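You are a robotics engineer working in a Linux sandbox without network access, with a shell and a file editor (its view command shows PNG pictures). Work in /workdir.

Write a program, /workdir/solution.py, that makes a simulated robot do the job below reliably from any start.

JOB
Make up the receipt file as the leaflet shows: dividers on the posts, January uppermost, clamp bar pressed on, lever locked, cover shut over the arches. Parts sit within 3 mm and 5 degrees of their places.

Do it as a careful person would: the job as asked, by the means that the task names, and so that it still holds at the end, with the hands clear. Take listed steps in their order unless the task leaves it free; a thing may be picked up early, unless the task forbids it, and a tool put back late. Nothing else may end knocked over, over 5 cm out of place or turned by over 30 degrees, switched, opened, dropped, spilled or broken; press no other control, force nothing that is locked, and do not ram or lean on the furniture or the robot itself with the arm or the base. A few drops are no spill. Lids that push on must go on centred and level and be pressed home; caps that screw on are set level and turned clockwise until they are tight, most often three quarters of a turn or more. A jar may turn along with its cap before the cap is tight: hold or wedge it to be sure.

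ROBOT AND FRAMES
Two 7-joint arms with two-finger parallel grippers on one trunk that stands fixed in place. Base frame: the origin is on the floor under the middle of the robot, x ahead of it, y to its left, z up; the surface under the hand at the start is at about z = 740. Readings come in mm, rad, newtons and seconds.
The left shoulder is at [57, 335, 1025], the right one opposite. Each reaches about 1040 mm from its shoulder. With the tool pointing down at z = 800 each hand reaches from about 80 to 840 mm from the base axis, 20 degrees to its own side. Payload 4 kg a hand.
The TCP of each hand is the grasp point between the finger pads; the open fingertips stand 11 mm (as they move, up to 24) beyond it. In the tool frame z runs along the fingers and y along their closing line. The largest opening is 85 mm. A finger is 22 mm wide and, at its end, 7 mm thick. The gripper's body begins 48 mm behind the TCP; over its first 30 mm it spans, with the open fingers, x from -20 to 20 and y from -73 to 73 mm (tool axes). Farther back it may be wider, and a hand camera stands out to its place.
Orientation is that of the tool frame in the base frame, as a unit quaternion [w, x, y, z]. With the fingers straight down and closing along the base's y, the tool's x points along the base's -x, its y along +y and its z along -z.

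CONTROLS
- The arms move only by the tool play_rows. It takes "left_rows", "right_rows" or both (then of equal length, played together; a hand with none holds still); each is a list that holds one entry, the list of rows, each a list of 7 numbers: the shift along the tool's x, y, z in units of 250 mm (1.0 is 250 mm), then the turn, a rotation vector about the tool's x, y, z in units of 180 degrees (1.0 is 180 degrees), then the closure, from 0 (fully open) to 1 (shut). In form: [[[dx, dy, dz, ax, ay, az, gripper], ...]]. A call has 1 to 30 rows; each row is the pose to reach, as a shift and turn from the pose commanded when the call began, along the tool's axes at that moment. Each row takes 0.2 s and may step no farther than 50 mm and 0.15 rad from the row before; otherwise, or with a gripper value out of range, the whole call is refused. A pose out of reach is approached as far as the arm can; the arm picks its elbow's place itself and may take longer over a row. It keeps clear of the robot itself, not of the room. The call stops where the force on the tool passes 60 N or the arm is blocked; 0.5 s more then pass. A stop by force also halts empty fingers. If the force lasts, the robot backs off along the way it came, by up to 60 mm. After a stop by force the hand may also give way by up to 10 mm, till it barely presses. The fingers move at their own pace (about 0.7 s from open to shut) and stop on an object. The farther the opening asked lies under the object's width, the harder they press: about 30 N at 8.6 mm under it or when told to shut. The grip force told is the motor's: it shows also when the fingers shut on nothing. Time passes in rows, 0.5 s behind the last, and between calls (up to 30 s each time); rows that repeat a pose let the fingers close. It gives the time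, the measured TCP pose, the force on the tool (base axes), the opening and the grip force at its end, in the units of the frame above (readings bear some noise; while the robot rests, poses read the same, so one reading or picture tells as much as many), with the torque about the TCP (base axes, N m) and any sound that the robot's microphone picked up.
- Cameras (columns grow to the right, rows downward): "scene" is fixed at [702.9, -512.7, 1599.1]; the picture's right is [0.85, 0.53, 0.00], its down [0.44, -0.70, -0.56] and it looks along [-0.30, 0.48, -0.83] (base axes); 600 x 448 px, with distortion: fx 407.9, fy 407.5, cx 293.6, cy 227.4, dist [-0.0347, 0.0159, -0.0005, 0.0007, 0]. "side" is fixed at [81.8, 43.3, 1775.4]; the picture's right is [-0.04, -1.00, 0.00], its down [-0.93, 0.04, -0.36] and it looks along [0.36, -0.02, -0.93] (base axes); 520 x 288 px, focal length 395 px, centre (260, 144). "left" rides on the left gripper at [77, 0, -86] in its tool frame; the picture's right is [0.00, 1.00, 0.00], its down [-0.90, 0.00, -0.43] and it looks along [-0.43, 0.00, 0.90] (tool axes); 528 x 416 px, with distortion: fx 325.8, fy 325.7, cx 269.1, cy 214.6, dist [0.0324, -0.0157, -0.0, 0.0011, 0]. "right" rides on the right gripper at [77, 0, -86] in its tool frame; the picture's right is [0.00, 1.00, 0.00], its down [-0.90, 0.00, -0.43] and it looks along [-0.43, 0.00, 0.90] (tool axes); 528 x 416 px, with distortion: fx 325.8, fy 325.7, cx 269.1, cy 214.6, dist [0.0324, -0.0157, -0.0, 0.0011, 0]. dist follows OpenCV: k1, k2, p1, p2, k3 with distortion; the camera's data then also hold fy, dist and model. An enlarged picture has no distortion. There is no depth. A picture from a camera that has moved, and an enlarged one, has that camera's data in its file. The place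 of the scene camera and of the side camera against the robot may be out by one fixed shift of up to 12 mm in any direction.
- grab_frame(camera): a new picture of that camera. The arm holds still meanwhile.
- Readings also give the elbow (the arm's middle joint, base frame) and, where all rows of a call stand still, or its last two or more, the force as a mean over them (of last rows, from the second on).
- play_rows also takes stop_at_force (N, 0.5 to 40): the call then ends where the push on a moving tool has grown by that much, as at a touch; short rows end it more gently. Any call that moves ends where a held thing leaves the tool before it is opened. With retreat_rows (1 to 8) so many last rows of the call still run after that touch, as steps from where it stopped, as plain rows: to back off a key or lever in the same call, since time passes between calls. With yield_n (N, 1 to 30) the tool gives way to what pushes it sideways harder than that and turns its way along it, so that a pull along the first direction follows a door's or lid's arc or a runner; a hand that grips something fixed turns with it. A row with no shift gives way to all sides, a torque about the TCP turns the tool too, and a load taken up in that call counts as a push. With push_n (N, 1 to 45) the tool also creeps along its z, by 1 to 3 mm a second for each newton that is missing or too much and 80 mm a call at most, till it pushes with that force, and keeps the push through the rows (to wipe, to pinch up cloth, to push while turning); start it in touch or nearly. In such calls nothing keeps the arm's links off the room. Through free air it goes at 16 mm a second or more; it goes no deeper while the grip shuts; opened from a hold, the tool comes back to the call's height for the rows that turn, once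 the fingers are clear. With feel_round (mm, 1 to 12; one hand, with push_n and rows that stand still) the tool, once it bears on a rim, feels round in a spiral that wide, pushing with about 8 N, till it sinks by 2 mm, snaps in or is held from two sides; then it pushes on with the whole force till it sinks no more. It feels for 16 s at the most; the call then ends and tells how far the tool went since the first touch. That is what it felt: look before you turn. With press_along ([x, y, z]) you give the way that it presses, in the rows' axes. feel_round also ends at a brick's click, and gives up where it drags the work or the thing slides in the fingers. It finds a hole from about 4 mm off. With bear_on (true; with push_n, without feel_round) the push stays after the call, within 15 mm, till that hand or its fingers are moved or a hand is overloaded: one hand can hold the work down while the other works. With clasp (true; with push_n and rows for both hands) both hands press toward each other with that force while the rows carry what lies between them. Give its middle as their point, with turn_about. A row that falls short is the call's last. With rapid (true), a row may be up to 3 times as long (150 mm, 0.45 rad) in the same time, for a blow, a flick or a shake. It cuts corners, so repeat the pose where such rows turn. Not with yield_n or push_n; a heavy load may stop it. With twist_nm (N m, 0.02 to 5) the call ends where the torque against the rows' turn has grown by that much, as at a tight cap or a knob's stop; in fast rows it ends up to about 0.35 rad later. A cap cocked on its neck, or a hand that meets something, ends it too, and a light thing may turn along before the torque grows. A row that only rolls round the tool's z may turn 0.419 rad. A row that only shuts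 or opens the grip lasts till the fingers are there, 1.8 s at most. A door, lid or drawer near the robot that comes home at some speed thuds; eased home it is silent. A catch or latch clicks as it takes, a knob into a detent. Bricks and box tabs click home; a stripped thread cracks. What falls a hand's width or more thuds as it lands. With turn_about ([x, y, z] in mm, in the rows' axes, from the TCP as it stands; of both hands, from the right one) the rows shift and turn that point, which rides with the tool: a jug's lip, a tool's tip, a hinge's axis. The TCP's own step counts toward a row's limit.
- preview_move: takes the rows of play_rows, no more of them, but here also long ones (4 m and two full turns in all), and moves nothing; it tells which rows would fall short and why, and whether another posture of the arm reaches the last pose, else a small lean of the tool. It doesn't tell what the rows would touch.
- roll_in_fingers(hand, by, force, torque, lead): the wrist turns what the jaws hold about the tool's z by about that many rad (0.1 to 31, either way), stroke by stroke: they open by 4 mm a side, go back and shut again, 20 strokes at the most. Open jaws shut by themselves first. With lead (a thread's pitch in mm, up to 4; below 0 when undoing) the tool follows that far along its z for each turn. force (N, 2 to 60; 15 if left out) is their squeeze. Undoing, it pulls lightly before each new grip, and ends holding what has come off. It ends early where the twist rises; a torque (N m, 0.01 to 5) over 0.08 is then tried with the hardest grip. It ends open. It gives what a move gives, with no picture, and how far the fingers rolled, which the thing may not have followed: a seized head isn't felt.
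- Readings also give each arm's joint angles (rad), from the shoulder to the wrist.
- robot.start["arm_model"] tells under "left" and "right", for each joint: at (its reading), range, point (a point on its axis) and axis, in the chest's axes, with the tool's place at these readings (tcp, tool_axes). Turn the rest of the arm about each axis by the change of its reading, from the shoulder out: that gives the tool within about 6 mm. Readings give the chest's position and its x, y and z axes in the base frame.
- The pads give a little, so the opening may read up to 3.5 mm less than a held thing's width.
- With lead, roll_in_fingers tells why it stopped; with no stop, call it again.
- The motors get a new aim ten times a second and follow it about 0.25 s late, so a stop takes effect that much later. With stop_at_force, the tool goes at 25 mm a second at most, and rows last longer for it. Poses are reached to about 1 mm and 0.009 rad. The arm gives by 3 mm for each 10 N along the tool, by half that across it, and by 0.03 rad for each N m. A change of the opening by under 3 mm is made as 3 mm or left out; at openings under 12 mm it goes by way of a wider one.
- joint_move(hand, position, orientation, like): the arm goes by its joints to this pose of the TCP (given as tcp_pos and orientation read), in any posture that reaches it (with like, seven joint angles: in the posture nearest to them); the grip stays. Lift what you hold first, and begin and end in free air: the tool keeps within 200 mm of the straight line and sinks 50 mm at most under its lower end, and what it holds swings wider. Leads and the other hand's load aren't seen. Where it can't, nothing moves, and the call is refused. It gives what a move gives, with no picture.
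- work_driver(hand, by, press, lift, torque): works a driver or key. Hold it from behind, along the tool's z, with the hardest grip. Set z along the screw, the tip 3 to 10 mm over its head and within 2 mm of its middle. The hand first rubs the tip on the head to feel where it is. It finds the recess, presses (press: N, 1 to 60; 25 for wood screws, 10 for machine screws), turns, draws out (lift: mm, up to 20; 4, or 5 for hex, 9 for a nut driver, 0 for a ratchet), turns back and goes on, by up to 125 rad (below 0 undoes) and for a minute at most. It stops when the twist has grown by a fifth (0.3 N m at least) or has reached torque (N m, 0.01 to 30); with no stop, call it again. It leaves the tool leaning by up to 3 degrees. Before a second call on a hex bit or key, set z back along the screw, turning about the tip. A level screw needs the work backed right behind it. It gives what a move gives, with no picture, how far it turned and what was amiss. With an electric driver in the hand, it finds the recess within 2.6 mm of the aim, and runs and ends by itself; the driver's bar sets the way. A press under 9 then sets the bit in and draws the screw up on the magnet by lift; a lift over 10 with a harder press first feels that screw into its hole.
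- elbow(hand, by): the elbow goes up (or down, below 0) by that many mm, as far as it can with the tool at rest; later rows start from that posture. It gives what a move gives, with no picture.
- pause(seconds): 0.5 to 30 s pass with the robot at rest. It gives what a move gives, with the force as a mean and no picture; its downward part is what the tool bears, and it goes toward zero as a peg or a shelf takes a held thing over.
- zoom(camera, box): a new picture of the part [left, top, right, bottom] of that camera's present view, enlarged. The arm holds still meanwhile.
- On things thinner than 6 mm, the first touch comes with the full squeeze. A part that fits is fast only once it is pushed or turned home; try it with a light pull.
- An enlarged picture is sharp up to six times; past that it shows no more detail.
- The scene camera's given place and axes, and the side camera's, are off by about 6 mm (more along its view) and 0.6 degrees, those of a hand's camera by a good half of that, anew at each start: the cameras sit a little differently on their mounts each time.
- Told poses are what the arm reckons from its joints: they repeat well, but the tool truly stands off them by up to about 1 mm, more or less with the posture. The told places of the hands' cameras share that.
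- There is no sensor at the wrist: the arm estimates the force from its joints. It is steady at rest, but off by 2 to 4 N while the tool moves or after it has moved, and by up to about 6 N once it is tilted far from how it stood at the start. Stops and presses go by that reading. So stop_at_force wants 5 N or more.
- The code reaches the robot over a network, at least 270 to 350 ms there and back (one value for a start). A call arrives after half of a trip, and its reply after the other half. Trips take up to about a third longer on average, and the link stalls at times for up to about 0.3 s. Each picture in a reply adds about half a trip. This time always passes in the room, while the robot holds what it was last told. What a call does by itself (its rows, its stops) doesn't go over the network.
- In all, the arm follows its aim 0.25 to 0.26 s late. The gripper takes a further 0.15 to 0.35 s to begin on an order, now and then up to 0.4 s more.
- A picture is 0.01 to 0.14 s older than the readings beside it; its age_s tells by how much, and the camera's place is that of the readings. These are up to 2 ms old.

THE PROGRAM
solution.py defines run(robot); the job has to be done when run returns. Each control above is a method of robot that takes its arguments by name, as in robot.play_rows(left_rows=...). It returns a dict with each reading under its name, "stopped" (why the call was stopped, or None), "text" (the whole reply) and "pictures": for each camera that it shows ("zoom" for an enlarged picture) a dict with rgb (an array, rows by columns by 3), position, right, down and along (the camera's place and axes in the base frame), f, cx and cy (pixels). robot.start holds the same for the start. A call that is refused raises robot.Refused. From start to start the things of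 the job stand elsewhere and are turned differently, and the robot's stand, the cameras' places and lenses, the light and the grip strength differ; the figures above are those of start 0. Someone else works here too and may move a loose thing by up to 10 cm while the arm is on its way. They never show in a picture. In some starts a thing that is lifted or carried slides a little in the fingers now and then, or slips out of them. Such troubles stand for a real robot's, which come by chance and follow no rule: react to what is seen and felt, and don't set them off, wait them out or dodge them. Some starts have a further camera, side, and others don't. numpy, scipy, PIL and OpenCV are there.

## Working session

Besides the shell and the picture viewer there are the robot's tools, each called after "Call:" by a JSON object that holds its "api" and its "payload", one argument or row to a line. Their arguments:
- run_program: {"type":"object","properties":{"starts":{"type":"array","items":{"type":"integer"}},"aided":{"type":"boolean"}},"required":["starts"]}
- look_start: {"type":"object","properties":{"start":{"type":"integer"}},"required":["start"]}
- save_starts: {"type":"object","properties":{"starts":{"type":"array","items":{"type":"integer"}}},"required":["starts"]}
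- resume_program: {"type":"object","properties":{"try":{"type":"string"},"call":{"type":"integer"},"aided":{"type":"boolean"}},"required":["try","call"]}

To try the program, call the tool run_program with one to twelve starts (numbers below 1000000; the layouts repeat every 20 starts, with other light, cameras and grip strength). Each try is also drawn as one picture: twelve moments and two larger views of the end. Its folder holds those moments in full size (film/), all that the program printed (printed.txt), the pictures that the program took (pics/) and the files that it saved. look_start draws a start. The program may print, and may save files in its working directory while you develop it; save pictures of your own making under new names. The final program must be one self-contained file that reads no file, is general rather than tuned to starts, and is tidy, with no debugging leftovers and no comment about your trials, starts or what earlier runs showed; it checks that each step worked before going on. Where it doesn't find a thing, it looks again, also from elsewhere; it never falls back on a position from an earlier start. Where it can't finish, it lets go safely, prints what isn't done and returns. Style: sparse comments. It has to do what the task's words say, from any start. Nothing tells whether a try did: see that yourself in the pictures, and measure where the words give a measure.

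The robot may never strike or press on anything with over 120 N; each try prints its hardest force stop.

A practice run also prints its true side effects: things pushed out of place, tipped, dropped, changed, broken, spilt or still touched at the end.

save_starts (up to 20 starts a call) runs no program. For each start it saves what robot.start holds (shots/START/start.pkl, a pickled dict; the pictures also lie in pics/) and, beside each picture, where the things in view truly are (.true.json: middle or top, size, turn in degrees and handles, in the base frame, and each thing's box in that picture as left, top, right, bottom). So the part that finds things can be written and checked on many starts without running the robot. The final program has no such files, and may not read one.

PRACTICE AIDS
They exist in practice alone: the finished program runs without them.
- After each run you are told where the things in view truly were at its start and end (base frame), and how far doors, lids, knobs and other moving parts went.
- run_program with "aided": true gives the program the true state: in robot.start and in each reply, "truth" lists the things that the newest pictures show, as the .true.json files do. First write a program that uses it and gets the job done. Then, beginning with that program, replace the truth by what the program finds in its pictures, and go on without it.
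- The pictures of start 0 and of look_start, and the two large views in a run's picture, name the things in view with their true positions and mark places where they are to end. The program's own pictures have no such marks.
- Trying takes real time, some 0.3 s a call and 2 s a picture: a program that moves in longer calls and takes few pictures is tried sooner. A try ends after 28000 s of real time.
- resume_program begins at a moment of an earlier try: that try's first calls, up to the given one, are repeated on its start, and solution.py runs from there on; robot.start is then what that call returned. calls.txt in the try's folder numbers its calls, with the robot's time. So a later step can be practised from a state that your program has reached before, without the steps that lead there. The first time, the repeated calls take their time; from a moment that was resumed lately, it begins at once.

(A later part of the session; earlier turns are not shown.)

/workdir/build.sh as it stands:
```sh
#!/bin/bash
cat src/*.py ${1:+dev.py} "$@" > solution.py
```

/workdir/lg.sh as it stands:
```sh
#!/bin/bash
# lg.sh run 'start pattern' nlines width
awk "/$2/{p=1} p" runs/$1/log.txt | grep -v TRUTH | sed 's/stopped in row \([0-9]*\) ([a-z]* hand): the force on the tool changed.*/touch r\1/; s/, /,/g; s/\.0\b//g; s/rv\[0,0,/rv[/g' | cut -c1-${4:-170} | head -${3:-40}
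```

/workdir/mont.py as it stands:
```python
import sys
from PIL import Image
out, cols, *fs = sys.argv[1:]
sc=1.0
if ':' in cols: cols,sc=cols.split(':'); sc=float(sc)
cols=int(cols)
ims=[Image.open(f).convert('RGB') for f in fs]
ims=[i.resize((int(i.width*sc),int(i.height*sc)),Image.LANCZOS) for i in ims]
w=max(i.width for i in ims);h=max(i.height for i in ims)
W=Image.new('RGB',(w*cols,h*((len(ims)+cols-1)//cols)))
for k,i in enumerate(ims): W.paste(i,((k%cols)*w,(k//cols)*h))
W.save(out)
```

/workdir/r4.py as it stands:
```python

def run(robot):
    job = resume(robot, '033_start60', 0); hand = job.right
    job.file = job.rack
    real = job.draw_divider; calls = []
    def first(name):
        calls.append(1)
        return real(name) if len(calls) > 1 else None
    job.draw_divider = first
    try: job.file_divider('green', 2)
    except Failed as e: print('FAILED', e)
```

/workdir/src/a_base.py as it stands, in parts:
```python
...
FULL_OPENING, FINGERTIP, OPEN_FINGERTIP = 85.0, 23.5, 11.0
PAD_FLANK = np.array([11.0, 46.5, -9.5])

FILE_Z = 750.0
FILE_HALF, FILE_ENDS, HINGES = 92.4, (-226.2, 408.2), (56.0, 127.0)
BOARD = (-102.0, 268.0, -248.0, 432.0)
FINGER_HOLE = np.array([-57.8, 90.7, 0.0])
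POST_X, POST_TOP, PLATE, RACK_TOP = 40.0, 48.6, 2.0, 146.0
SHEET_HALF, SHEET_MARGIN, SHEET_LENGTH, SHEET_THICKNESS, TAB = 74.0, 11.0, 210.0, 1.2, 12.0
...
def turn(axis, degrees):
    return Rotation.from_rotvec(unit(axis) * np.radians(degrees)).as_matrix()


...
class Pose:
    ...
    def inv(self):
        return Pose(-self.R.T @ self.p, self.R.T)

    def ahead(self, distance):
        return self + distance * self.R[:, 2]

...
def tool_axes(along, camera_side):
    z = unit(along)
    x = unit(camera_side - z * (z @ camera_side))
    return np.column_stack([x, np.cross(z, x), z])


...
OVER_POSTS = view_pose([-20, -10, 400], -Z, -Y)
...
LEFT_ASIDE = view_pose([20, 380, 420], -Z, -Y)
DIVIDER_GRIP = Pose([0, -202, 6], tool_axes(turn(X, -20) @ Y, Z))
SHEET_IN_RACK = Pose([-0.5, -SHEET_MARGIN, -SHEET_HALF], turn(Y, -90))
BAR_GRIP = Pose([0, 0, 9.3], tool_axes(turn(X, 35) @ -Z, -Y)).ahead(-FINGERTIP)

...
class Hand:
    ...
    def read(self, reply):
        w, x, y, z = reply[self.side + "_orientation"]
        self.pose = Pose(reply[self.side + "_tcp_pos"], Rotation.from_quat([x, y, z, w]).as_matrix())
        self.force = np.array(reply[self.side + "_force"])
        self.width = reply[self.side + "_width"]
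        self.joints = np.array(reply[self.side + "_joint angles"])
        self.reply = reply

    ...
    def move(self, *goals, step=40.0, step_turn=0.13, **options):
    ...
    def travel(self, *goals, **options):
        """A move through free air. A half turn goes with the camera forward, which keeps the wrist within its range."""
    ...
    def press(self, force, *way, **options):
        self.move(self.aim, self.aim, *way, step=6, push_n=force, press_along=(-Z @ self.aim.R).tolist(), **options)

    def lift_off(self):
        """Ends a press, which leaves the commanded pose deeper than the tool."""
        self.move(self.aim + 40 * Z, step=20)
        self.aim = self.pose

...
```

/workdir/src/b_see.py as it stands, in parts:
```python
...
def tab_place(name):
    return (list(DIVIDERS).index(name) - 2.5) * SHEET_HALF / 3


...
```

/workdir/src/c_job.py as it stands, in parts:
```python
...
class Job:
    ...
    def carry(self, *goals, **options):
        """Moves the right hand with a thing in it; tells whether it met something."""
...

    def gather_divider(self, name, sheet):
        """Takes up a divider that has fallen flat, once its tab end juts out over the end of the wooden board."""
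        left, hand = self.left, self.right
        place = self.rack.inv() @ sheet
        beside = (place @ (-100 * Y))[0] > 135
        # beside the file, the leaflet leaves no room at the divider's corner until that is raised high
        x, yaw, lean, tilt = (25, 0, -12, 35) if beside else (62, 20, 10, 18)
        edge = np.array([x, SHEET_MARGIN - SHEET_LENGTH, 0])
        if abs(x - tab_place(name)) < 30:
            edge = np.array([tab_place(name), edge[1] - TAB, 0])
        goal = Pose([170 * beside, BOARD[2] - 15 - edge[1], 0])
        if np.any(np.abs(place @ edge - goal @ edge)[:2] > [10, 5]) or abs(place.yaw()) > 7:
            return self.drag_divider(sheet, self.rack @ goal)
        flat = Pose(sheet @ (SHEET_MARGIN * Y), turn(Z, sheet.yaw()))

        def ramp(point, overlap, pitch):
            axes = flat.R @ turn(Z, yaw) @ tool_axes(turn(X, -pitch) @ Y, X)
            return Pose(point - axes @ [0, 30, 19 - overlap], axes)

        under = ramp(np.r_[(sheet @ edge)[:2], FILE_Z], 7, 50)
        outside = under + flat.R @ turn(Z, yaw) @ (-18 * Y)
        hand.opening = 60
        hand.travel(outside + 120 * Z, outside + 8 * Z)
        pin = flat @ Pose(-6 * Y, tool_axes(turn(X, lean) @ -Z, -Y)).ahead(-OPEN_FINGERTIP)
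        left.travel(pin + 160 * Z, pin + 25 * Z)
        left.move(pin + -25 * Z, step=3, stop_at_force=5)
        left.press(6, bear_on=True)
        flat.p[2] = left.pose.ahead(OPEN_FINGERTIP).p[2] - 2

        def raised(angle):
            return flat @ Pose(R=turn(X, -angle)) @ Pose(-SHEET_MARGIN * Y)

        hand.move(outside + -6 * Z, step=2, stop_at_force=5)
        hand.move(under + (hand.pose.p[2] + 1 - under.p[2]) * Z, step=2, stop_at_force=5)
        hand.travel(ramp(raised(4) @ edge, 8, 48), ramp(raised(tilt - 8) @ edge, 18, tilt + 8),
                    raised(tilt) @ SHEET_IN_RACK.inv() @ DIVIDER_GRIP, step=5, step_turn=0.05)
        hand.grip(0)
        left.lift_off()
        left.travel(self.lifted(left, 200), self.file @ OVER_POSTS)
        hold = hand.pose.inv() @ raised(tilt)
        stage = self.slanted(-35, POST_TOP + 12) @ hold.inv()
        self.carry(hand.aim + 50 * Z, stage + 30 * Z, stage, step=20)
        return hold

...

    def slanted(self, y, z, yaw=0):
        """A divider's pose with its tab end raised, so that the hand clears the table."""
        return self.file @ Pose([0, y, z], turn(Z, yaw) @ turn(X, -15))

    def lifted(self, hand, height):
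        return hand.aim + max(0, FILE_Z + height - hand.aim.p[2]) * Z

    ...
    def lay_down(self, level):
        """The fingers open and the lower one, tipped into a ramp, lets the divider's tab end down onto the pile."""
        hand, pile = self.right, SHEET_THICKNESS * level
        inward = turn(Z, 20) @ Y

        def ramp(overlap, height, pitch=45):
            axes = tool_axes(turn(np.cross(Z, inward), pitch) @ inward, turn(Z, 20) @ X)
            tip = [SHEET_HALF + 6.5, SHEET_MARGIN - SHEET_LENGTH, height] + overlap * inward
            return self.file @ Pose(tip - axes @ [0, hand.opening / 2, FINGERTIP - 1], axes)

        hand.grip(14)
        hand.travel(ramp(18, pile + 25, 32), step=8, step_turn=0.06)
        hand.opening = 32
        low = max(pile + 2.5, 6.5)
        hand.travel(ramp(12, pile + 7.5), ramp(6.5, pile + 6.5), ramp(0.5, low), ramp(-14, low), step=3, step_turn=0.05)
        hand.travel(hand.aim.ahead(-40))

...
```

```bash
cd /workdir && cp -r src tmp/src_038 && python3 - <<'EOF'
s = open('src/c_job.py').read()
a = s.index('    def gather_divider'); b = s.index('    def slanted')
new = '''    def gather_divider(self, name, sheet):
        """Takes up a divider that lies flat: the left hand pins its punched end and a finger of the right one, tipped into a ramp, lifts the other."""
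        left, hand = self.left, self.right
        hinge = Pose(sheet @ (SHEET_MARGIN * Y), turn(Z, sheet.yaw()))

        def raised(angle):
            return hinge @ Pose(R=turn(X, -angle)) @ Pose(-SHEET_MARGIN * Y)

        def ramp(point, overlap, pitch):
            axes = hinge.R @ turn(Z, yaw) @ tool_axes(turn(X, -pitch) @ Y, X)
            return Pose(point - axes @ [0, 30, 19 - overlap], axes)

        # the usual corner where the leaflet leaves room for the camera, else a place farther in
        for x, yaw in ((62, 20), (30, 10), (0, 0), (-55, 0), (-55, -25)):
            edge = np.array([x, SHEET_MARGIN - SHEET_LENGTH - TAB * (abs(x - tab_place(name)) < 27), 0])
            under = ramp(np.r_[(sheet @ edge)[:2], FILE_Z], 7, 50)
            outside = under + hinge.R @ turn(Z, yaw) @ (-18 * Y)
            grip = Pose([x + 0.5 * yaw, -191, -0.5], turn(Z, yaw) @ tool_axes(Y, X))
            across, _, up = np.transpose([self.rack.inv() @ pose @ CAMERA_CORNER for pose in (outside, raised(20) @ grip)])
            if np.all(across < LEAFLET_FOOT + LEAFLET_SLOPE * up):
                break
        hand.opening = 60
        hand.travel(outside + 130 * Z, outside + 35 * Z)
        hand.move(outside + -10 * Z, step=3, stop_at_force=5)
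        hand.move(hand.aim + Z)

        axes = hinge.R @ tool_axes(turn(X, 12) @ -Z, -Y)
        pin = Pose(sheet.p - axes @ FINGER_CORNER, axes)
        left.opening = 0
        left.travel(pin + 170 * Z, pin + 30 * Z)
        left.move(pin + -30 * Z, step=3, stop_at_force=5)
        left.press(6, bear_on=True)
        pin = left.pose
        hinge.p[2] = (pin @ FINGER_CORNER)[2]

        hand.move(under + (hand.aim.p[2] - under.p[2]) * Z, step=2, stop_at_force=6)
        start = max(np.degrees((hand.aim.p[2] - under.p[2] + FILE_Z - hinge.p[2]) / SHEET_LENGTH), 0)
        hand.travel(ramp(raised(start + 4) @ edge, 8, 48), ramp(raised(13) @ edge, 18, 28), raised(20) @ grip, step=5, step_turn=0.05)
        hand.grip(0)
        left.lift_off()
        if hand.width < 0.6:
            hand.opening = 60
            hand.travel(hand.aim.ahead(-40) + 100 * Z)
            self.push_divider(pin + hinge.R @ (20 * Y), (self.rack.inv() @ sheet @ edge)[1] - BOARD[2] + 15)
        left.travel(self.lifted(left, 200))
        left.opening = FULL_OPENING
        left.travel(self.file @ OVER_POSTS)
        if hand.opening:
            return None
        hold = hand.pose.inv() @ raised(20)
        stage = self.slanted(-35, POST_TOP + 12) @ hold.inv()
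        self.carry(hand.aim + 70 * Z, stage + 30 * Z, stage, step=20)
        return hold

    def push_divider(self, behind, distance):
        """Pushes a divider by its punched end toward the end of the board, where a finger finds room under it."""
        hand = self.left
        hand.travel(behind + 25 * Z)
        hand.move(behind + -5 * Z, step=2, stop_at_force=5)
        hand.move(hand.aim + self.rack.R @ (-(10 + np.clip(distance, 10, 70)) * Y), step=4, stop_at_force=10)

'''
s = s[:a] + new + s[b:]
open('src/c_job.py', 'w').write(s)
s = open('src/a_base.py').read()
s = s.replace("PAD_FLANK = np.array([11.0, 46.5, -9.5])\n", "PAD_FLANK, FINGER_CORNER = np.array([11.0, 46.5, -9.5]), np.array([11.0, 0.0, FINGERTIP])\nCAMERA_CORNER = np.array([98.0, 25.0, -100.0])\n")
s = s.replace("BOARD = (-102.0, 268.0, -248.0, 432.0)\n", "BOARD = (-102.0, 268.0, -248.0, 432.0)\nLEAFLET_FOOT, LEAFLET_SLOPE = 280.0, 0.72\n")
open('src/a_base.py', 'w').write(s)
EOF
./build.sh dv.py r4.py; python3 -c "
exec(open('src/a_base.py').read())
print(tool_axes(Y,X)); print((SHEET_IN_RACK.inv() @ DIVIDER_GRIP).p, (SHEET_IN_RACK.inv() @ DIVIDER_GRIP).R, turn(Z,20)@tool_axes(Y,X))"
```

```text
[[ 1.  0.  0.]
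 [ 0.  0.  1.]
 [ 0. -1.  0.]]
[  80.  -191.    -0.5] [[ 9.39692621e-01  2.22044605e-16 -3.42020143e-01]
 [ 3.42020143e-01  0.00000000e+00  9.39692621e-01]
 [ 2.08653677e-16 -1.00000000e+00 -7.59437276e-17]] [[ 0.93969262  0.         -0.34202014]
 [ 0.34202014  0.          0.93969262]
 [ 0.         -1.          0.        ]]
```

```bash
cd /workdir && sed -i 's/x + 0.5 \* yaw/x + 0.9 * yaw/' src/c_job.py && ./build.sh dv.py r4.py
```

```text
(no output)
```

Call:
{"api": "resume_program", "payload": {
  "try": "034_start60",
  "call": 64
}}

```text
start 60: the program ran to its end; ended at 188 s after 29 calls; force stops 0; side effects: none; picture: runs/040_start60/film.png
truly, at the start (base frame, mm): purple divider middle [535.0, 230.0, 822.0], turned -90.0 degrees; blue divider middle [601.0, 140.0, 822.0], turned -90.0 degrees; green divider middle [557.0, 200.0, 822.0], turned -90.0 degrees; pink divider middle [623.0, 110.0, 822.0], turned -90.0 degrees; orange divider middle [513.0, 260.0, 822.0], turned -90.0 degrees; yellow divider middle [579.0, 170.0, 822.0], turned -90.0 degrees; clamp bar middle [513.0, -116.0, 756.0], turned 168.0 degrees; receipt file lever middle [383.0, -6.0, 812.0], turned to 68.0 degrees (shut 0.0, open 68.0); receipt file arches middle [382.0, 23.0, 787.0], turned to 24.0 degrees (shut 0.0, open 25.0); receipt file middle [382.0, -107.0, 774.0], turned -90.0 degrees; receipt file spine middle [386.0, 70.0, 749.0], turned to 0.0 degrees (shut 90.0, open 0.0); filing board middle [465.0, 70.0, 758.0], turned -90.0 degrees; receipt file front board middle [382.0, 248.0, 749.0], turned to -0.0 degrees (shut 101.0, open 0.0); receipt file upper eyelet spring middle [384.0, 145.0, 750.0], slid to 0.0 (shut 0.0, open 2.0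); receipt file lower eyelet spring middle [380.0, 145.0, 750.0], slid to -0.0 (shut 0.0, open 2.0); receipt file leaflet middle [787.0, -185.0, 873.0], turned -89.0 degrees
truly, at the end (base frame, mm): purple divider middle [456.0, -129.0, 752.0], turned -70.0 degrees; blue divider middle [457.0, -128.0, 753.0], turned -69.0 degrees; green divider middle [458.0, -128.0, 754.0], turned -69.0 degrees; pink divider middle [639.0, 128.0, 822.0], turned -87.0 degrees; orange divider middle [523.0, 269.0, 822.0], turned -87.0 degrees; yellow divider middle [597.0, 183.0, 822.0], turned -87.0 degrees; clamp bar middle [553.0, -108.0, 756.0], turned -161.0 degrees; receipt file middle [450.0, -115.0, 774.0], turned -71.0 degrees; receipt file lever middle [417.0, -19.0, 812.0], turned to 68.0 degrees (shut 0.0, open 68.0); receipt file arches middle [407.0, 8.0, 787.0], turned to 24.0 degrees (shut 0.0, open 25.0); receipt file spine middle [395.0, 53.0, 749.0], turned to 0.0 degrees (shut 90.0, open 0.0); receipt file leaflet middle [787.0, -185.0, 873.0], turned -89.0 degrees; filing board middle [484.0, 77.0, 758.0], turned -87.0 degrees; receipt file front board middle [332.0, 220.0, 749.0], turned to -0.0 degrees (shut 101.0, open 0.0)
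truly, parts that move: receipt file lever turns from 0 (shut) to 68 (open) degrees: 68 at the start, 68 to 68 on the way, 68 at the end; receipt file arches turns from 0 (shut) to 25 (open) degrees: 24 at the start, 24 to 24 on the way, 24 at the end; receipt file spine turns from 90 (shut) to 0 (open) degrees: 0 at the start, 0 to 0 on the way, 0 at the end; receipt file front board turns from 101 (shut) to 0 (open) degrees: -0 at the start, -0 to -0 on the way, -0 at the end; receipt file upper eyelet spring slides from 0 (shut) to 2 (open) mm: 0 at the start, 0 to 0 on the way, 0 at the end; receipt file lower eyelet spring slides from 0 (shut) to 2 (open) mm: -0 at the start, -0 to -0 on the way, -0 at the end
FAILED it is not seen lying on the posts
```

```bash
cd /workdir && ./lg.sh 040_start60 '.' 60 190
```

```text
129.4 r file_divider:778 [90,-202.5,329.2] d [0.3,0.3,0.4] F [1.3,1.8,1.3] w 85.3   
   find_lying v [1] green -> [147.5,50.2,-1.2] rv[-4.3,3.6,29.4]  (np.float64(-0.951),array([-125., 114., 106., 106.],dtype=float32))
133.8 r gather_divider:840 [199.1,-151.9,63.5] d [0.7,-0.4,0.2] F [1.6,0.4,-1.7] w 60.5   
137.1 r gather_divider:841 [199.1,-151.9,18.5] d [0.7,-0.3,17] F [0.5,0,0.2] w 60.5 STOP touch r12
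138.4 r gather_divider:842 [199.8,-152.2,36.5] d [0,0,-0.1] F [1.6,0.4,0.6] w 60.5   
141.7 l gather_divider:847 [144.6,55.3,54] d [0.3,-0,-0] F [-0.6,-1.1,0.8] w 0   
145 l gather_divider:848 [144.6,55.3,-6] d [0,-0,33.4] F [0.4,-1,1.2] w 0 STOP touch r12
146.4 l gather_divider:849 [144.7,55.3,27.4] d [0.2,-0.1,-0.3] F [-0.8,-0.2,5.5] w 0   
149.5 r gather_divider:853 [190.3,-136.2,36.5] d [-0.4,-0.3,0.1] F [0.1,0.5,-0.4] w 60.5   
153.1 r gather_divider:855 [187.2,-132.9,70.4] d [0,-1,-0.4] F [1.8,1.4,1.2] w 60.5   
155.7 r gather_divider:856 [187.2,-132.9,70.4] d [0.6,-0.4,-0.6] F [1,0.2,0.2] w 1.4   
157.4 l gather_divider:857 [144.7,55.3,67.4] d [-0.1,0,-1.6] F [-1.5,-0.4,-1.5] w 0   
159.3 l gather_divider:862 [144.6,55.3,200] d [0.1,0.1,0.9] F [1,-1,-0.5] w 0   
161.7 l gather_divider:864 [-20,22.5,289.2] d [-0.2,0.8,0.4] F [0.5,1,-0.9] w 85.3   
166.6 r gather_divider:869 [-54.7,-220.3,108.8] d [-0.2,-0.2,-0.6] F [3,1.8,1.6] w 1.4   
   follow_file v [2] -> [0.2,0.1,0] rv[0.1]  
   spot_sheet v [2] green [-1.3,-35.1,59.7] rv[-15.1,0,0.2] -> [-1.3,-37.1,60.2] rv[-15.1,0,0.2]  
   fit_sheet v [3] green [-1.3,-37.1,60.2] rv[-15.1,0,0.2] -> [-1.7,-36.9,56.5] rv[-15.1,-0.1,0.7]  
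169.4 r thread_divider:901 [-56,-183.4,105.1] d [-0.2,-0.5,0.4] F [1.5,1,-0.4] w 1.4   
170.6 r thread_divider:901 [-56,-183.4,105.1] d [0,0.4,-1] F [2,2.1,-0.9] w 1.4   
171.9 r thread_divider:901 [-56,-183.4,105.1] d [-0.1,-0.5,0] F [1.6,1.9,-1.6] w 1.4   
   fit_sheet v [4] green [0.3,-0.9,54] rv[-14.9,-0.1,-0.1] -> [-0,-1,53.9] rv[-14.9,-0.1,-0.1]  
175.7 r thread_divider:910 [-51.6,-184.1,62] d [0.2,-0.1,0.2] F [1.4,2.6,0] w 1.4   
177.5 r lay_down:956 [-51.6,-184.1,62] d [0.1,-0.2,0.3] F [1.3,2.5,0] w 13.9   
182 r lay_down:957 [79.6,-196.5,45.3] d [-2.3,-0.7,0.5] F [-5.6,0.3,-0.1] w 13.9   
186 r lay_down:960 [86.9,-216.5,33.7] d [-0.4,-1,0.7] F [1.2,3.4,1.1] w 31.6   
187.3 r lay_down:961 [96.5,-243.1,62] d [0.4,-0.3,0.3] F [0.1,1.3,0.8] w 32   
   follow_file v [5] -> None  
   fit_sheet v [6] green [0,0,5.6] rv[0] -> None  
EXC file_divider Failed('it is not seen lying on the posts')
DONE file_divider green
```

View /workdir/runs/040_start60/film.png

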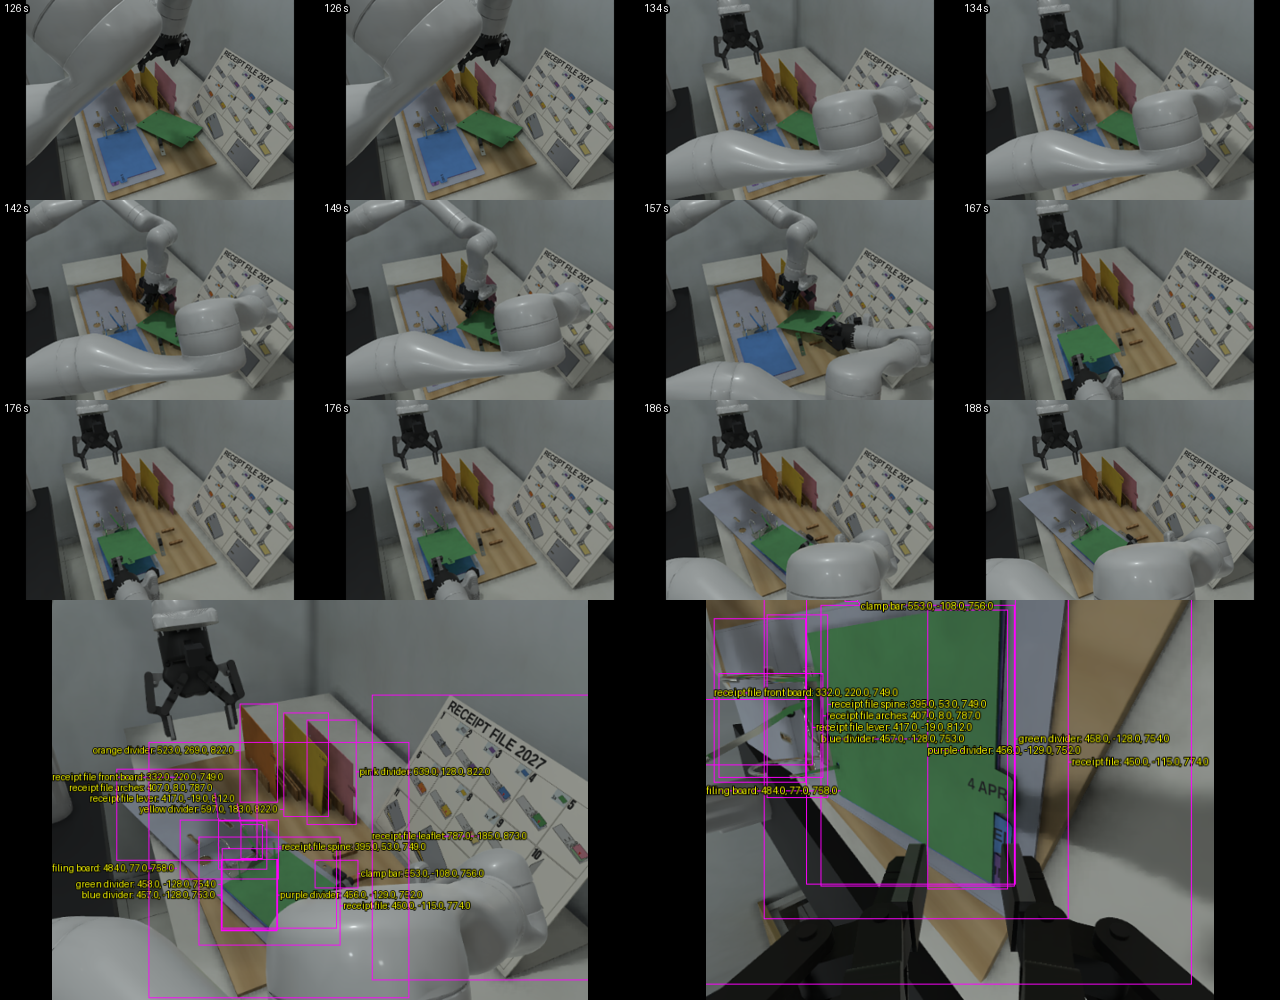

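```bash
cd /workdir && python3 - <<'EOF'
s = open('src/c_job.py').read()
s = s.replace("""        hand.grip(14)
        hand.travel(ramp(18, pile + 25, 32), step=8, step_turn=0.06)
""", """        hand.grip(14)
        hand.travel(self.slanted(0, 8.5 + level) @ CORNER_GRIP, ramp(18, pile + 25, 32), step=8, step_turn=0.06)
""")
open('src/c_job.py', 'w').write(s)
s = open('src/a_base.py').read()
s = s.replace("""DIVIDER_GRIP = Pose([0, -202, 6], tool_axes(turn(X, -20) @ Y, Z))
SHEET_IN_RACK = Pose([-0.5, -SHEET_MARGIN, -SHEET_HALF], turn(Y, -90))
""", """CORNER_GRIP = Pose([80, -191, -0.5], turn(Z, 20) @ tool_axes(Y, X))
SHEET_IN_RACK = Pose([-0.5, -SHEET_MARGIN, -SHEET_HALF], turn(Y, -90))
DIVIDER_GRIP = SHEET_IN_RACK @ CORNER_GRIP
""")
open('src/a_base.py', 'w').write(s)
EOF
./build.sh dv.py r4.py; python3 -c "
exec(open('src/a_base.py').read())
print(DIVIDER_GRIP.p, np.abs(DIVIDER_GRIP.R - tool_axes(turn(X, -20) @ Y, Z)).max())"
```

```text
[ 1.77635684e-14 -2.02000000e+02  6.00000000e+00] 2.2204460492503128e-16
```

Call:
{"api": "resume_program", "payload": {
  "try": "034_start60",
  "call": 64
}}

```text
start 60: the program ran to its end; ended at 205 s after 39 calls; force stops 0; side effects: none; picture: runs/041_start60/film.png
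truly, at the start (base frame, mm): purple divider middle [535.0, 230.0, 822.0], turned -90.0 degrees; blue divider middle [601.0, 140.0, 822.0], turned -90.0 degrees; green divider middle [557.0, 200.0, 822.0], turned -90.0 degrees; pink divider middle [623.0, 110.0, 822.0], turned -90.0 degrees; orange divider middle [513.0, 260.0, 822.0], turned -90.0 degrees; yellow divider middle [579.0, 170.0, 822.0], turned -90.0 degrees; clamp bar middle [513.0, -116.0, 756.0], turned 168.0 degrees; receipt file lever middle [383.0, -6.0, 812.0], turned to 68.0 degrees (shut 0.0, open 68.0); receipt file arches middle [382.0, 23.0, 787.0], turned to 24.0 degrees (shut 0.0, open 25.0); receipt file middle [382.0, -107.0, 774.0], turned -90.0 degrees; receipt file spine middle [386.0, 70.0, 749.0], turned to 0.0 degrees (shut 90.0, open 0.0); filing board middle [465.0, 70.0, 758.0], turned -90.0 degrees; receipt file front board middle [382.0, 248.0, 749.0], turned to -0.0 degrees (shut 101.0, open 0.0); receipt file upper eyelet spring middle [384.0, 145.0, 750.0], slid to 0.0 (shut 0.0, open 2.0); receipt file lower eyelet spring middle [380.0, 145.0, 750.0], slid to -0.0 (shut 0.0, open 2.0); receipt file leaflet middle [787.0, -185.0, 873.0], turned -89.0 degrees
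truly, at the end (base frame, mm): purple divider middle [381.0, -121.0, 752.0], turned -90.0 degrees; blue divider middle [382.0, -120.0, 753.0], turned -90.0 degrees; green divider middle [382.0, -121.0, 754.0], turned -89.0 degrees; pink divider middle [623.0, 112.0, 822.0], turned -90.0 degrees; orange divider middle [516.0, 260.0, 822.0], turned -90.0 degrees; yellow divider middle [580.0, 171.0, 822.0], turned -90.0 degrees; clamp bar middle [512.0, -117.0, 756.0], turned 168.0 degrees; receipt file middle [382.0, -107.0, 774.0], turned -90.0 degrees; receipt file lever middle [383.0, -6.0, 812.0], turned to 68.0 degrees (shut 0.0, open 68.0); receipt file arches middle [382.0, 23.0, 787.0], turned to 24.0 degrees (shut 0.0, open 25.0); receipt file spine middle [385.0, 70.0, 749.0], turned to 0.0 degrees (shut 90.0, open 0.0); receipt file leaflet middle [787.0, -185.0, 873.0], turned -89.0 degrees; filing board middle [465.0, 70.0, 758.0], turned -90.0 degrees; receipt file front board middle [382.0, 248.0, 749.0], turned to -0.0 degrees (shut 101.0, open 0.0)
truly, parts that move: receipt file lever turns from 0 (shut) to 68 (open) degrees: 68 at the start, 68 to 68 on the way, 68 at the end; receipt file arches turns from 0 (shut) to 25 (open) degrees: 24 at the start, 24 to 24 on the way, 24 at the end; receipt file spine turns from 90 (shut) to 0 (open) degrees: 0 at the start, 0 to 0 on the way, 0 at the end; receipt file front board turns from 101 (shut) to 0 (open) degrees: -0 at the start, -0 to -0 on the way, -0 at the end; receipt file upper eyelet spring slides from 0 (shut) to 2 (open) mm: 0 at the start, 0 to 0 on the way, 0 at the end; receipt file lower eyelet spring slides from 0 (shut) to 2 (open) mm: -0 at the start, -0 to -0 on the way, -0 at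 the end
```

Call:
{"api": "resume_program", "payload": {
  "try": "035_start60",
  "call": 64
}}

```text
start 60: the program ran to its end; ended at 198 s after 33 calls; force stops 0; side effects: none; picture: runs/042_start60/film.png
truly, at the start (base frame, mm): purple divider middle [535.0, 230.0, 822.0], turned -90.0 degrees; blue divider middle [601.0, 140.0, 822.0], turned -90.0 degrees; green divider middle [557.0, 200.0, 822.0], turned -90.0 degrees; pink divider middle [623.0, 110.0, 822.0], turned -90.0 degrees; orange divider middle [513.0, 260.0, 822.0], turned -90.0 degrees; yellow divider middle [579.0, 170.0, 822.0], turned -90.0 degrees; clamp bar middle [513.0, -116.0, 756.0], turned 168.0 degrees; receipt file lever middle [383.0, -6.0, 812.0], turned to 68.0 degrees (shut 0.0, open 68.0); receipt file arches middle [382.0, 23.0, 787.0], turned to 24.0 degrees (shut 0.0, open 25.0); receipt file middle [382.0, -107.0, 774.0], turned -90.0 degrees; receipt file spine middle [386.0, 70.0, 749.0], turned to 0.0 degrees (shut 90.0, open 0.0); filing board middle [465.0, 70.0, 758.0], turned -90.0 degrees; receipt file front board middle [382.0, 248.0, 749.0], turned to -0.0 degrees (shut 101.0, open 0.0); receipt file upper eyelet spring middle [384.0, 145.0, 750.0], slid to 0.0 (shut 0.0, open 2.0); receipt file lower eyelet spring middle [380.0, 145.0, 750.0], slid to -0.0 (shut 0.0, open 2.0); receipt file leaflet middle [787.0, -185.0, 873.0], turned -89.0 degrees
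truly, at the end (base frame, mm): purple divider middle [382.0, -119.0, 752.0], turned -90.0 degrees; blue divider middle [383.0, -118.0, 753.0], turned -89.0 degrees; green divider middle [383.0, -118.0, 754.0], turned -89.0 degrees; pink divider middle [623.0, 110.0, 822.0], turned -90.0 degrees; orange divider middle [513.0, 260.0, 822.0], turned -90.0 degrees; yellow divider middle [579.0, 170.0, 822.0], turned -90.0 degrees; clamp bar middle [513.0, -116.0, 756.0], turned 168.0 degrees; receipt file middle [383.0, -105.0, 774.0], turned -90.0 degrees; receipt file lever middle [383.0, -3.0, 812.0], turned to 68.0 degrees (shut 0.0, open 68.0); receipt file arches middle [382.0, 25.0, 787.0], turned to 24.0 degrees (shut 0.0, open 25.0); receipt file spine middle [385.0, 72.0, 749.0], turned to 0.0 degrees (shut 90.0, open 0.0); receipt file leaflet middle [787.0, -185.0, 873.0], turned -89.0 degrees; filing board middle [465.0, 70.0, 758.0], turned -90.0 degrees; receipt file front board middle [381.0, 250.0, 749.0], turned to -0.0 degrees (shut 101.0, open 0.0)
truly, parts that move: receipt file lever turns from 0 (shut) to 68 (open) degrees: 68 at the start, 68 to 68 on the way, 68 at the end; receipt file arches turns from 0 (shut) to 25 (open) degrees: 24 at the start, 24 to 24 on the way, 24 at the end; receipt file spine turns from 90 (shut) to 0 (open) degrees: 0 at the start, 0 to 0 on the way, 0 at the end; receipt file front board turns from 101 (shut) to 0 (open) degrees: -0 at the start, -0 to -0 on the way, -0 at the end; receipt file upper eyelet spring slides from 0 (shut) to 2 (open) mm: 0 at the start, 0 to 0 on the way, 0 at the end; receipt file lower eyelet spring slides from 0 (shut) to 2 (open) mm: -0 at the start, -0 to -0 on the way, -0 at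 the end
```

Call:
{"api": "resume_program", "payload": {
  "try": "036_start60",
  "call": 64
}}

```text
start 60: the program ran to its end; ended at 185 s after 27 calls; force stops 0; side effects: none; picture: runs/043_start60/film.png
truly, at the start (base frame, mm): purple divider middle [535.0, 230.0, 822.0], turned -90.0 degrees; blue divider middle [601.0, 140.0, 822.0], turned -90.0 degrees; green divider middle [557.0, 200.0, 822.0], turned -90.0 degrees; pink divider middle [623.0, 110.0, 822.0], turned -90.0 degrees; orange divider middle [513.0, 260.0, 822.0], turned -90.0 degrees; yellow divider middle [579.0, 170.0, 822.0], turned -90.0 degrees; clamp bar middle [513.0, -116.0, 756.0], turned 168.0 degrees; receipt file lever middle [383.0, -6.0, 812.0], turned to 68.0 degrees (shut 0.0, open 68.0); receipt file arches middle [382.0, 23.0, 787.0], turned to 24.0 degrees (shut 0.0, open 25.0); receipt file middle [382.0, -107.0, 774.0], turned -90.0 degrees; receipt file spine middle [386.0, 70.0, 749.0], turned to 0.0 degrees (shut 90.0, open 0.0); filing board middle [465.0, 70.0, 758.0], turned -90.0 degrees; receipt file front board middle [382.0, 248.0, 749.0], turned to -0.0 degrees (shut 101.0, open 0.0); receipt file upper eyelet spring middle [384.0, 145.0, 750.0], slid to 0.0 (shut 0.0, open 2.0); receipt file lower eyelet spring middle [380.0, 145.0, 750.0], slid to -0.0 (shut 0.0, open 2.0); receipt file leaflet middle [787.0, -185.0, 873.0], turned -89.0 degrees
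truly, at the end (base frame, mm): purple divider middle [381.0, -121.0, 752.0], turned -90.0 degrees; blue divider middle [381.0, -120.0, 753.0], turned -90.0 degrees; green divider middle [381.0, -120.0, 754.0], turned -90.0 degrees; pink divider middle [623.0, 110.0, 822.0], turned -90.0 degrees; orange divider middle [513.0, 260.0, 822.0], turned -90.0 degrees; yellow divider middle [579.0, 170.0, 822.0], turned -90.0 degrees; clamp bar middle [513.0, -116.0, 756.0], turned 168.0 degrees; receipt file middle [382.0, -107.0, 774.0], turned -90.0 degrees; receipt file lever middle [383.0, -6.0, 812.0], turned to 68.0 degrees (shut 0.0, open 68.0); receipt file arches middle [382.0, 23.0, 787.0], turned to 24.0 degrees (shut 0.0, open 25.0); receipt file spine middle [386.0, 70.0, 749.0], turned to 0.0 degrees (shut 90.0, open 0.0); receipt file leaflet middle [787.0, -185.0, 873.0], turned -89.0 degrees; filing board middle [465.0, 70.0, 758.0], turned -90.0 degrees; receipt file front board middle [382.0, 248.0, 749.0], turned to -0.0 degrees (shut 101.0, open 0.0)
truly, parts that move: receipt file lever turns from 0 (shut) to 68 (open) degrees: 68 at the start, 68 to 68 on the way, 68 at the end; receipt file arches turns from 0 (shut) to 25 (open) degrees: 24 at the start, 24 to 24 on the way, 24 at the end; receipt file spine turns from 90 (shut) to 0 (open) degrees: 0 at the start, 0 to 0 on the way, 0 at the end; receipt file front board turns from 101 (shut) to 0 (open) degrees: -0 at the start, -0 to -0 on the way, -0 at the end; receipt file upper eyelet spring slides from 0 (shut) to 2 (open) mm: 0 at the start, 0 to 0 on the way, 0 at the end; receipt file lower eyelet spring slides from 0 (shut) to 2 (open) mm: -0 at the start, -0 to -0 on the way, -0 at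 the end
```

Call:
{"api": "resume_program", "payload": {
  "try": "037_start60",
  "call": 64
}}

```text
start 60: the program ran to its end; ended at 164 s after 21 calls; force stops 0; side effects: rf april is still touched; picture: runs/044_start60/film.png
truly, at the start (base frame, mm): purple divider middle [535.0, 230.0, 822.0], turned -90.0 degrees; blue divider middle [601.0, 140.0, 822.0], turned -90.0 degrees; green divider middle [557.0, 200.0, 822.0], turned -90.0 degrees; pink divider middle [623.0, 110.0, 822.0], turned -90.0 degrees; orange divider middle [513.0, 260.0, 822.0], turned -90.0 degrees; yellow divider middle [579.0, 170.0, 822.0], turned -90.0 degrees; clamp bar middle [513.0, -116.0, 756.0], turned 168.0 degrees; receipt file lever middle [383.0, -6.0, 812.0], turned to 68.0 degrees (shut 0.0, open 68.0); receipt file arches middle [382.0, 23.0, 787.0], turned to 24.0 degrees (shut 0.0, open 25.0); receipt file middle [382.0, -107.0, 774.0], turned -90.0 degrees; receipt file spine middle [386.0, 70.0, 749.0], turned to 0.0 degrees (shut 90.0, open 0.0); filing board middle [465.0, 70.0, 758.0], turned -90.0 degrees; receipt file front board middle [382.0, 248.0, 749.0], turned to -0.0 degrees (shut 101.0, open 0.0); receipt file upper eyelet spring middle [384.0, 145.0, 750.0], slid to 0.0 (shut 0.0, open 2.0); receipt file lower eyelet spring middle [380.0, 145.0, 750.0], slid to -0.0 (shut 0.0, open 2.0); receipt file leaflet middle [787.0, -185.0, 873.0], turned -89.0 degrees
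truly, at the end (base frame, mm): purple divider middle [381.0, -120.0, 752.0], turned -90.0 degrees; blue divider middle [382.0, -120.0, 753.0], turned -90.0 degrees; green divider middle [400.0, -233.0, 853.0], turned -101.0 degrees; pink divider middle [623.0, 110.0, 822.0], turned -90.0 degrees; orange divider middle [513.0, 260.0, 822.0], turned -90.0 degrees; yellow divider middle [579.0, 170.0, 822.0], turned -90.0 degrees; clamp bar middle [513.0, -116.0, 756.0], turned 168.0 degrees; receipt file middle [382.0, -107.0, 774.0], turned -90.0 degrees; receipt file lever middle [383.0, -6.0, 812.0], turned to 68.0 degrees (shut 0.0, open 68.0); receipt file arches middle [382.0, 23.0, 787.0], turned to 24.0 degrees (shut 0.0, open 25.0); receipt file spine middle [385.0, 70.0, 749.0], turned to 0.0 degrees (shut 90.0, open 0.0); filing board middle [465.0, 70.0, 758.0], turned -90.0 degrees; receipt file lower eyelet spring middle [380.0, 145.0, 750.0], slid to -0.0 (shut 0.0, open 2.0); receipt file leaflet middle [787.0, -185.0, 873.0], turned -89.0 degrees; receipt file front board middle [382.0, 248.0, 749.0], turned to -0.0 degrees (shut 101.0, open 0.0)
truly, parts that move: receipt file lever turns from 0 (shut) to 68 (open) degrees: 68 at the start, 68 to 68 on the way, 68 at the end; receipt file arches turns from 0 (shut) to 25 (open) degrees: 24 at the start, 24 to 24 on the way, 24 at the end; receipt file spine turns from 90 (shut) to 0 (open) degrees: 0 at the start, 0 to 0 on the way, 0 at the end; receipt file front board turns from 101 (shut) to 0 (open) degrees: -0 at the start, -0 to -0 on the way, -0 at the end; receipt file upper eyelet spring slides from 0 (shut) to 2 (open) mm: 0 at the start, 0 to 0 on the way, 0 at the end; receipt file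 lower eyelet spring slides from 0 (shut) to 2 (open) mm: -0 at the start, -0 to -0 on the way, -0 at the end
FAILED its holes did not find the posts
```

```bash
cd /workdir; ./lg.sh 042_start60 '.' 16 150; echo; ./lg.sh 043_start60 '.' 14 150; echo; ./lg.sh 044_start60 '.' 24 170; python3 mont.py tmp/m.png 3 runs/044_start60/v/{1,2,4,5}.png runs/044_start60/film/{00*,11*}
```

```text
129.5 r file_divider:779 [90,-202.5,329.2] d [0.3,0.1,-0.9] F [1.7,-0.3,1.3] w 85.3   
   find_lying v [1] green -> [183.9,-75,11.8] rv[6,1.7,-10.9]  (np.float64(-0.976),array([-120.,  93., 108., 116.],dtype=float32))
134.5 r gather_divider:841 [175.3,-277.7,63.5] d [1.2,0.6,-1.1] F [3.2,0.3,1] w 60.5   
138.5 r gather_divider:842 [175.3,-277.7,18.5] d [2.2,0,8.6] F [2.2,1.9,2.3] w 60.5 STOP touch r16
139.7 r gather_divider:843 [177.5,-277.6,28.1] d [0,0,-0.8] F [2.6,2.3,2.2] w 59.8   
143.4 l gather_divider:848 [185.1,-69.2,67] d [-0.2,0.4,-0.5] F [1.2,-0.2,0.4] w 0   
147 l gather_divider:849 [185.1,-69.2,7] d [-0.5,-0,27.4] F [0.1,-0.7,2.4] w 0 STOP touch r14
148.4 l gather_divider:850 [184.6,-69.2,34.4] d [0.3,-0.1,-0.5] F [-0.1,-0.1,5.5] w 0   
151.4 r gather_divider:854 [175.6,-259.7,28.1] d [-0.2,0.4,-0.2] F [3.4,0.6,-0.2] w 60.5   
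155.7 r gather_divider:856 [188.6,-258.2,77.2] d [-0.6,0.6,-1] F [1.1,-0.5,0.2] w 60.5   
158 r gather_divider:857 [188.6,-258.2,77.2] d [-0.4,0.3,-1] F [1.2,0.7,-0.7] w 1.4   
159.6 l gather_divider:858 [184.6,-69.2,74.4] d [0.6,0.6,-4.4] F [0.2,-1.5,-1.4] w 0   
161.4 l gather_divider:863 [185.2,-68.6,200] d [-0.3,-1,0.5] F [1.2,0.2,-0.1] w 0   
164.4 l gather_divider:865 [-20,22.5,289.2] d [-0.6,-0.6,-0.5] F [-0.5,-0.7,-2] w 85.3   
168.3 r gather_divider:870 [38.6,-219.3,108.5] d [-0.5,0.3,-0.5] F [1.4,2.4,0.5] w 1.4   
   follow_file v [2] -> [0.4,0.1,0] rv[0.1]  

131.3 r file_divider:779 [90,-202.5,329.2] d [0.3,-0.2,0.1] F [2,0.5,1.2] w 85.3   
   find_lying v [1] green -> [72,-58.6,7.5] rv[3.2,-2.8,-6.6]  (np.float64(-0.977),array([-123., 104., 121., 102.],dtype=float32))
135.9 r gather_divider:841 [111.6,-265.9,63.5] d [-0.4,-0.6,-0.4] F [1.4,2.2,-0.7] w 60.5   
139.7 r gather_divider:842 [111.6,-265.9,18.5] d [-0,-0.5,8.9] F [-0.1,0.6,1.9] w 60.5 STOP touch r15
140.9 r gather_divider:843 [111.6,-266.3,28.4] d [-0.1,0.1,-0.1] F [1.2,1.8,0.2] w 60.5   
144.1 l gather_divider:848 [72.7,-52.8,62.8] d [0.2,0.4,-0.1] F [0.3,-0.9,-0.1] w 0   
147.4 l gather_divider:849 [72.7,-52.8,2.8] d [0.2,0.5,33.5] F [0,-0.3,1.6] w 0 STOP touch r12
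148.8 l gather_divider:850 [72.9,-52.4,36.3] d [0.1,-0.1,-0.4] F [-0.7,0.8,5.3] w 0   
151.9 r gather_divider:854 [107.5,-248.3,28.4] d [-0.4,-0.2,0.2] F [1.9,2.5,1.4] w 60.5   
156.5 r gather_divider:856 [130.7,-245.7,79.2] d [-0.2,0.2,-0] F [2.6,2.1,1.5] w 60.5   
158.9 r gather_divider:857 [130.7,-245.7,79.2] d [-0.4,-0.1,-0.2] F [2.1,2.2,1.3] w 1.4   
160.6 l gather_divider:858 [72.9,-52.4,76.3] d [0.1,-0.7,-4.5] F [0.4,-0.4,-1.4] w 0   
162.5 l gather_divider:863 [73,-53.1,200] d [0.3,0.3,0.6] F [0.1,0.9,0] w 0   
164.7 l gather_divider:865 [-20,22.5,289.2] d [-0.2,-0,-0.1] F [0.3,-0.8,-2] w 85.3   

128.6 r file_divider:779 [90,-202.5,329.2] d [-0.3,0.6,-0.4] F [2.5,0.8,0] w 85.3   
   find_lying v [1] green -> None  (np.float64(0.006),array([ 27., 26., 18.,-18.],dtype=float32))
132.7 r draw_divider:791 [186,155.9,264.7] d [0.8,-0.2,0.2] F [0.6,2.6,-0.3] w 85.3   
   find_divider v [2] green -> [170.3,197,146] rv[0.9] 18.713896 
136.6 r draw_divider:798 [170.3,-47.3,207.4] d [0.1,-0,0.8] F [2.4,1.5,0.2] w 11.9   
   find_divider v [4] green -> [173.3,269,146] rv[-0.2] 46.619858 
139.5 r draw_divider:803 [172.5,24.7,167.4] d [0.7,0.5,0.1] F [0.8,0,-0.7] w 11.9   
140.7 r draw_divider:804 [172.5,24.7,167.4] d [0.2,-0.3,0.1] F [2,2,-1] w 11.9   
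143.6 r draw_divider:805 [172.7,67,152] d [-0.4,-0.5,-0.1] F [3.3,0.1,-0.4] w 11.9   
145.6 r draw_divider:807 [172.7,67,152] d [-0.4,-0.4,-0.1] F [3.4,-0.2,0] w 1.4   
147.2 r draw_divider:813 [172.7,67,192] d [-0.4,-0.6,0.2] F [0.6,0.5,-2.7] w 1.4   
152.7 r draw_divider:816 [79.9,-219.9,110.1] d [0.6,-0,0.1] F [2.3,-0.2,0.5] w 1.4   
   follow_file v [5] -> [0.3,0.1,0] rv[0.1]  
   spot_sheet v [5] green [-0.3,-35.3,61.1] rv[-14.9,-0,0.1] -> None  
156 r thread_divider:895 [79.9,-225.9,110.1] d [-0.1,-0.4,0.1] F [2.3,3.2,-1] w 1.4   
   follow_file v [6] -> [0,-0,0] rv[0]  
   spot_sheet v [6] green [-0.4,-41.4,61.1] rv[-14.9,-0,0.1] -> None  
159.7 r thread_divider:895 [79.9,-231.9,110.1] d [0.5,-0.8,0.1] F [1.2,0.8,-2.6] w 1.4   
   follow_file v [7] -> [-0,0,0] rv[-0]  
   spot_sheet v [7] green [0.2,-47.9,61.1] rv[-14.9,-0,0.1] -> None  
163.5 r thread_divider:895 [79.9,-237.9,110.1] d [0.6,-0.7,0.1] F [1.3,1.5,-0.6] w 1.4   
   follow_file v [8] -> [-0,0.2,-0] rv[-0]  
   spot_sheet v [8] green [0.3,-53.9,61.1] rv[-14.9,-0,0.1] -> None  
EXC file_divider Failed('its holes did not find the posts')
```

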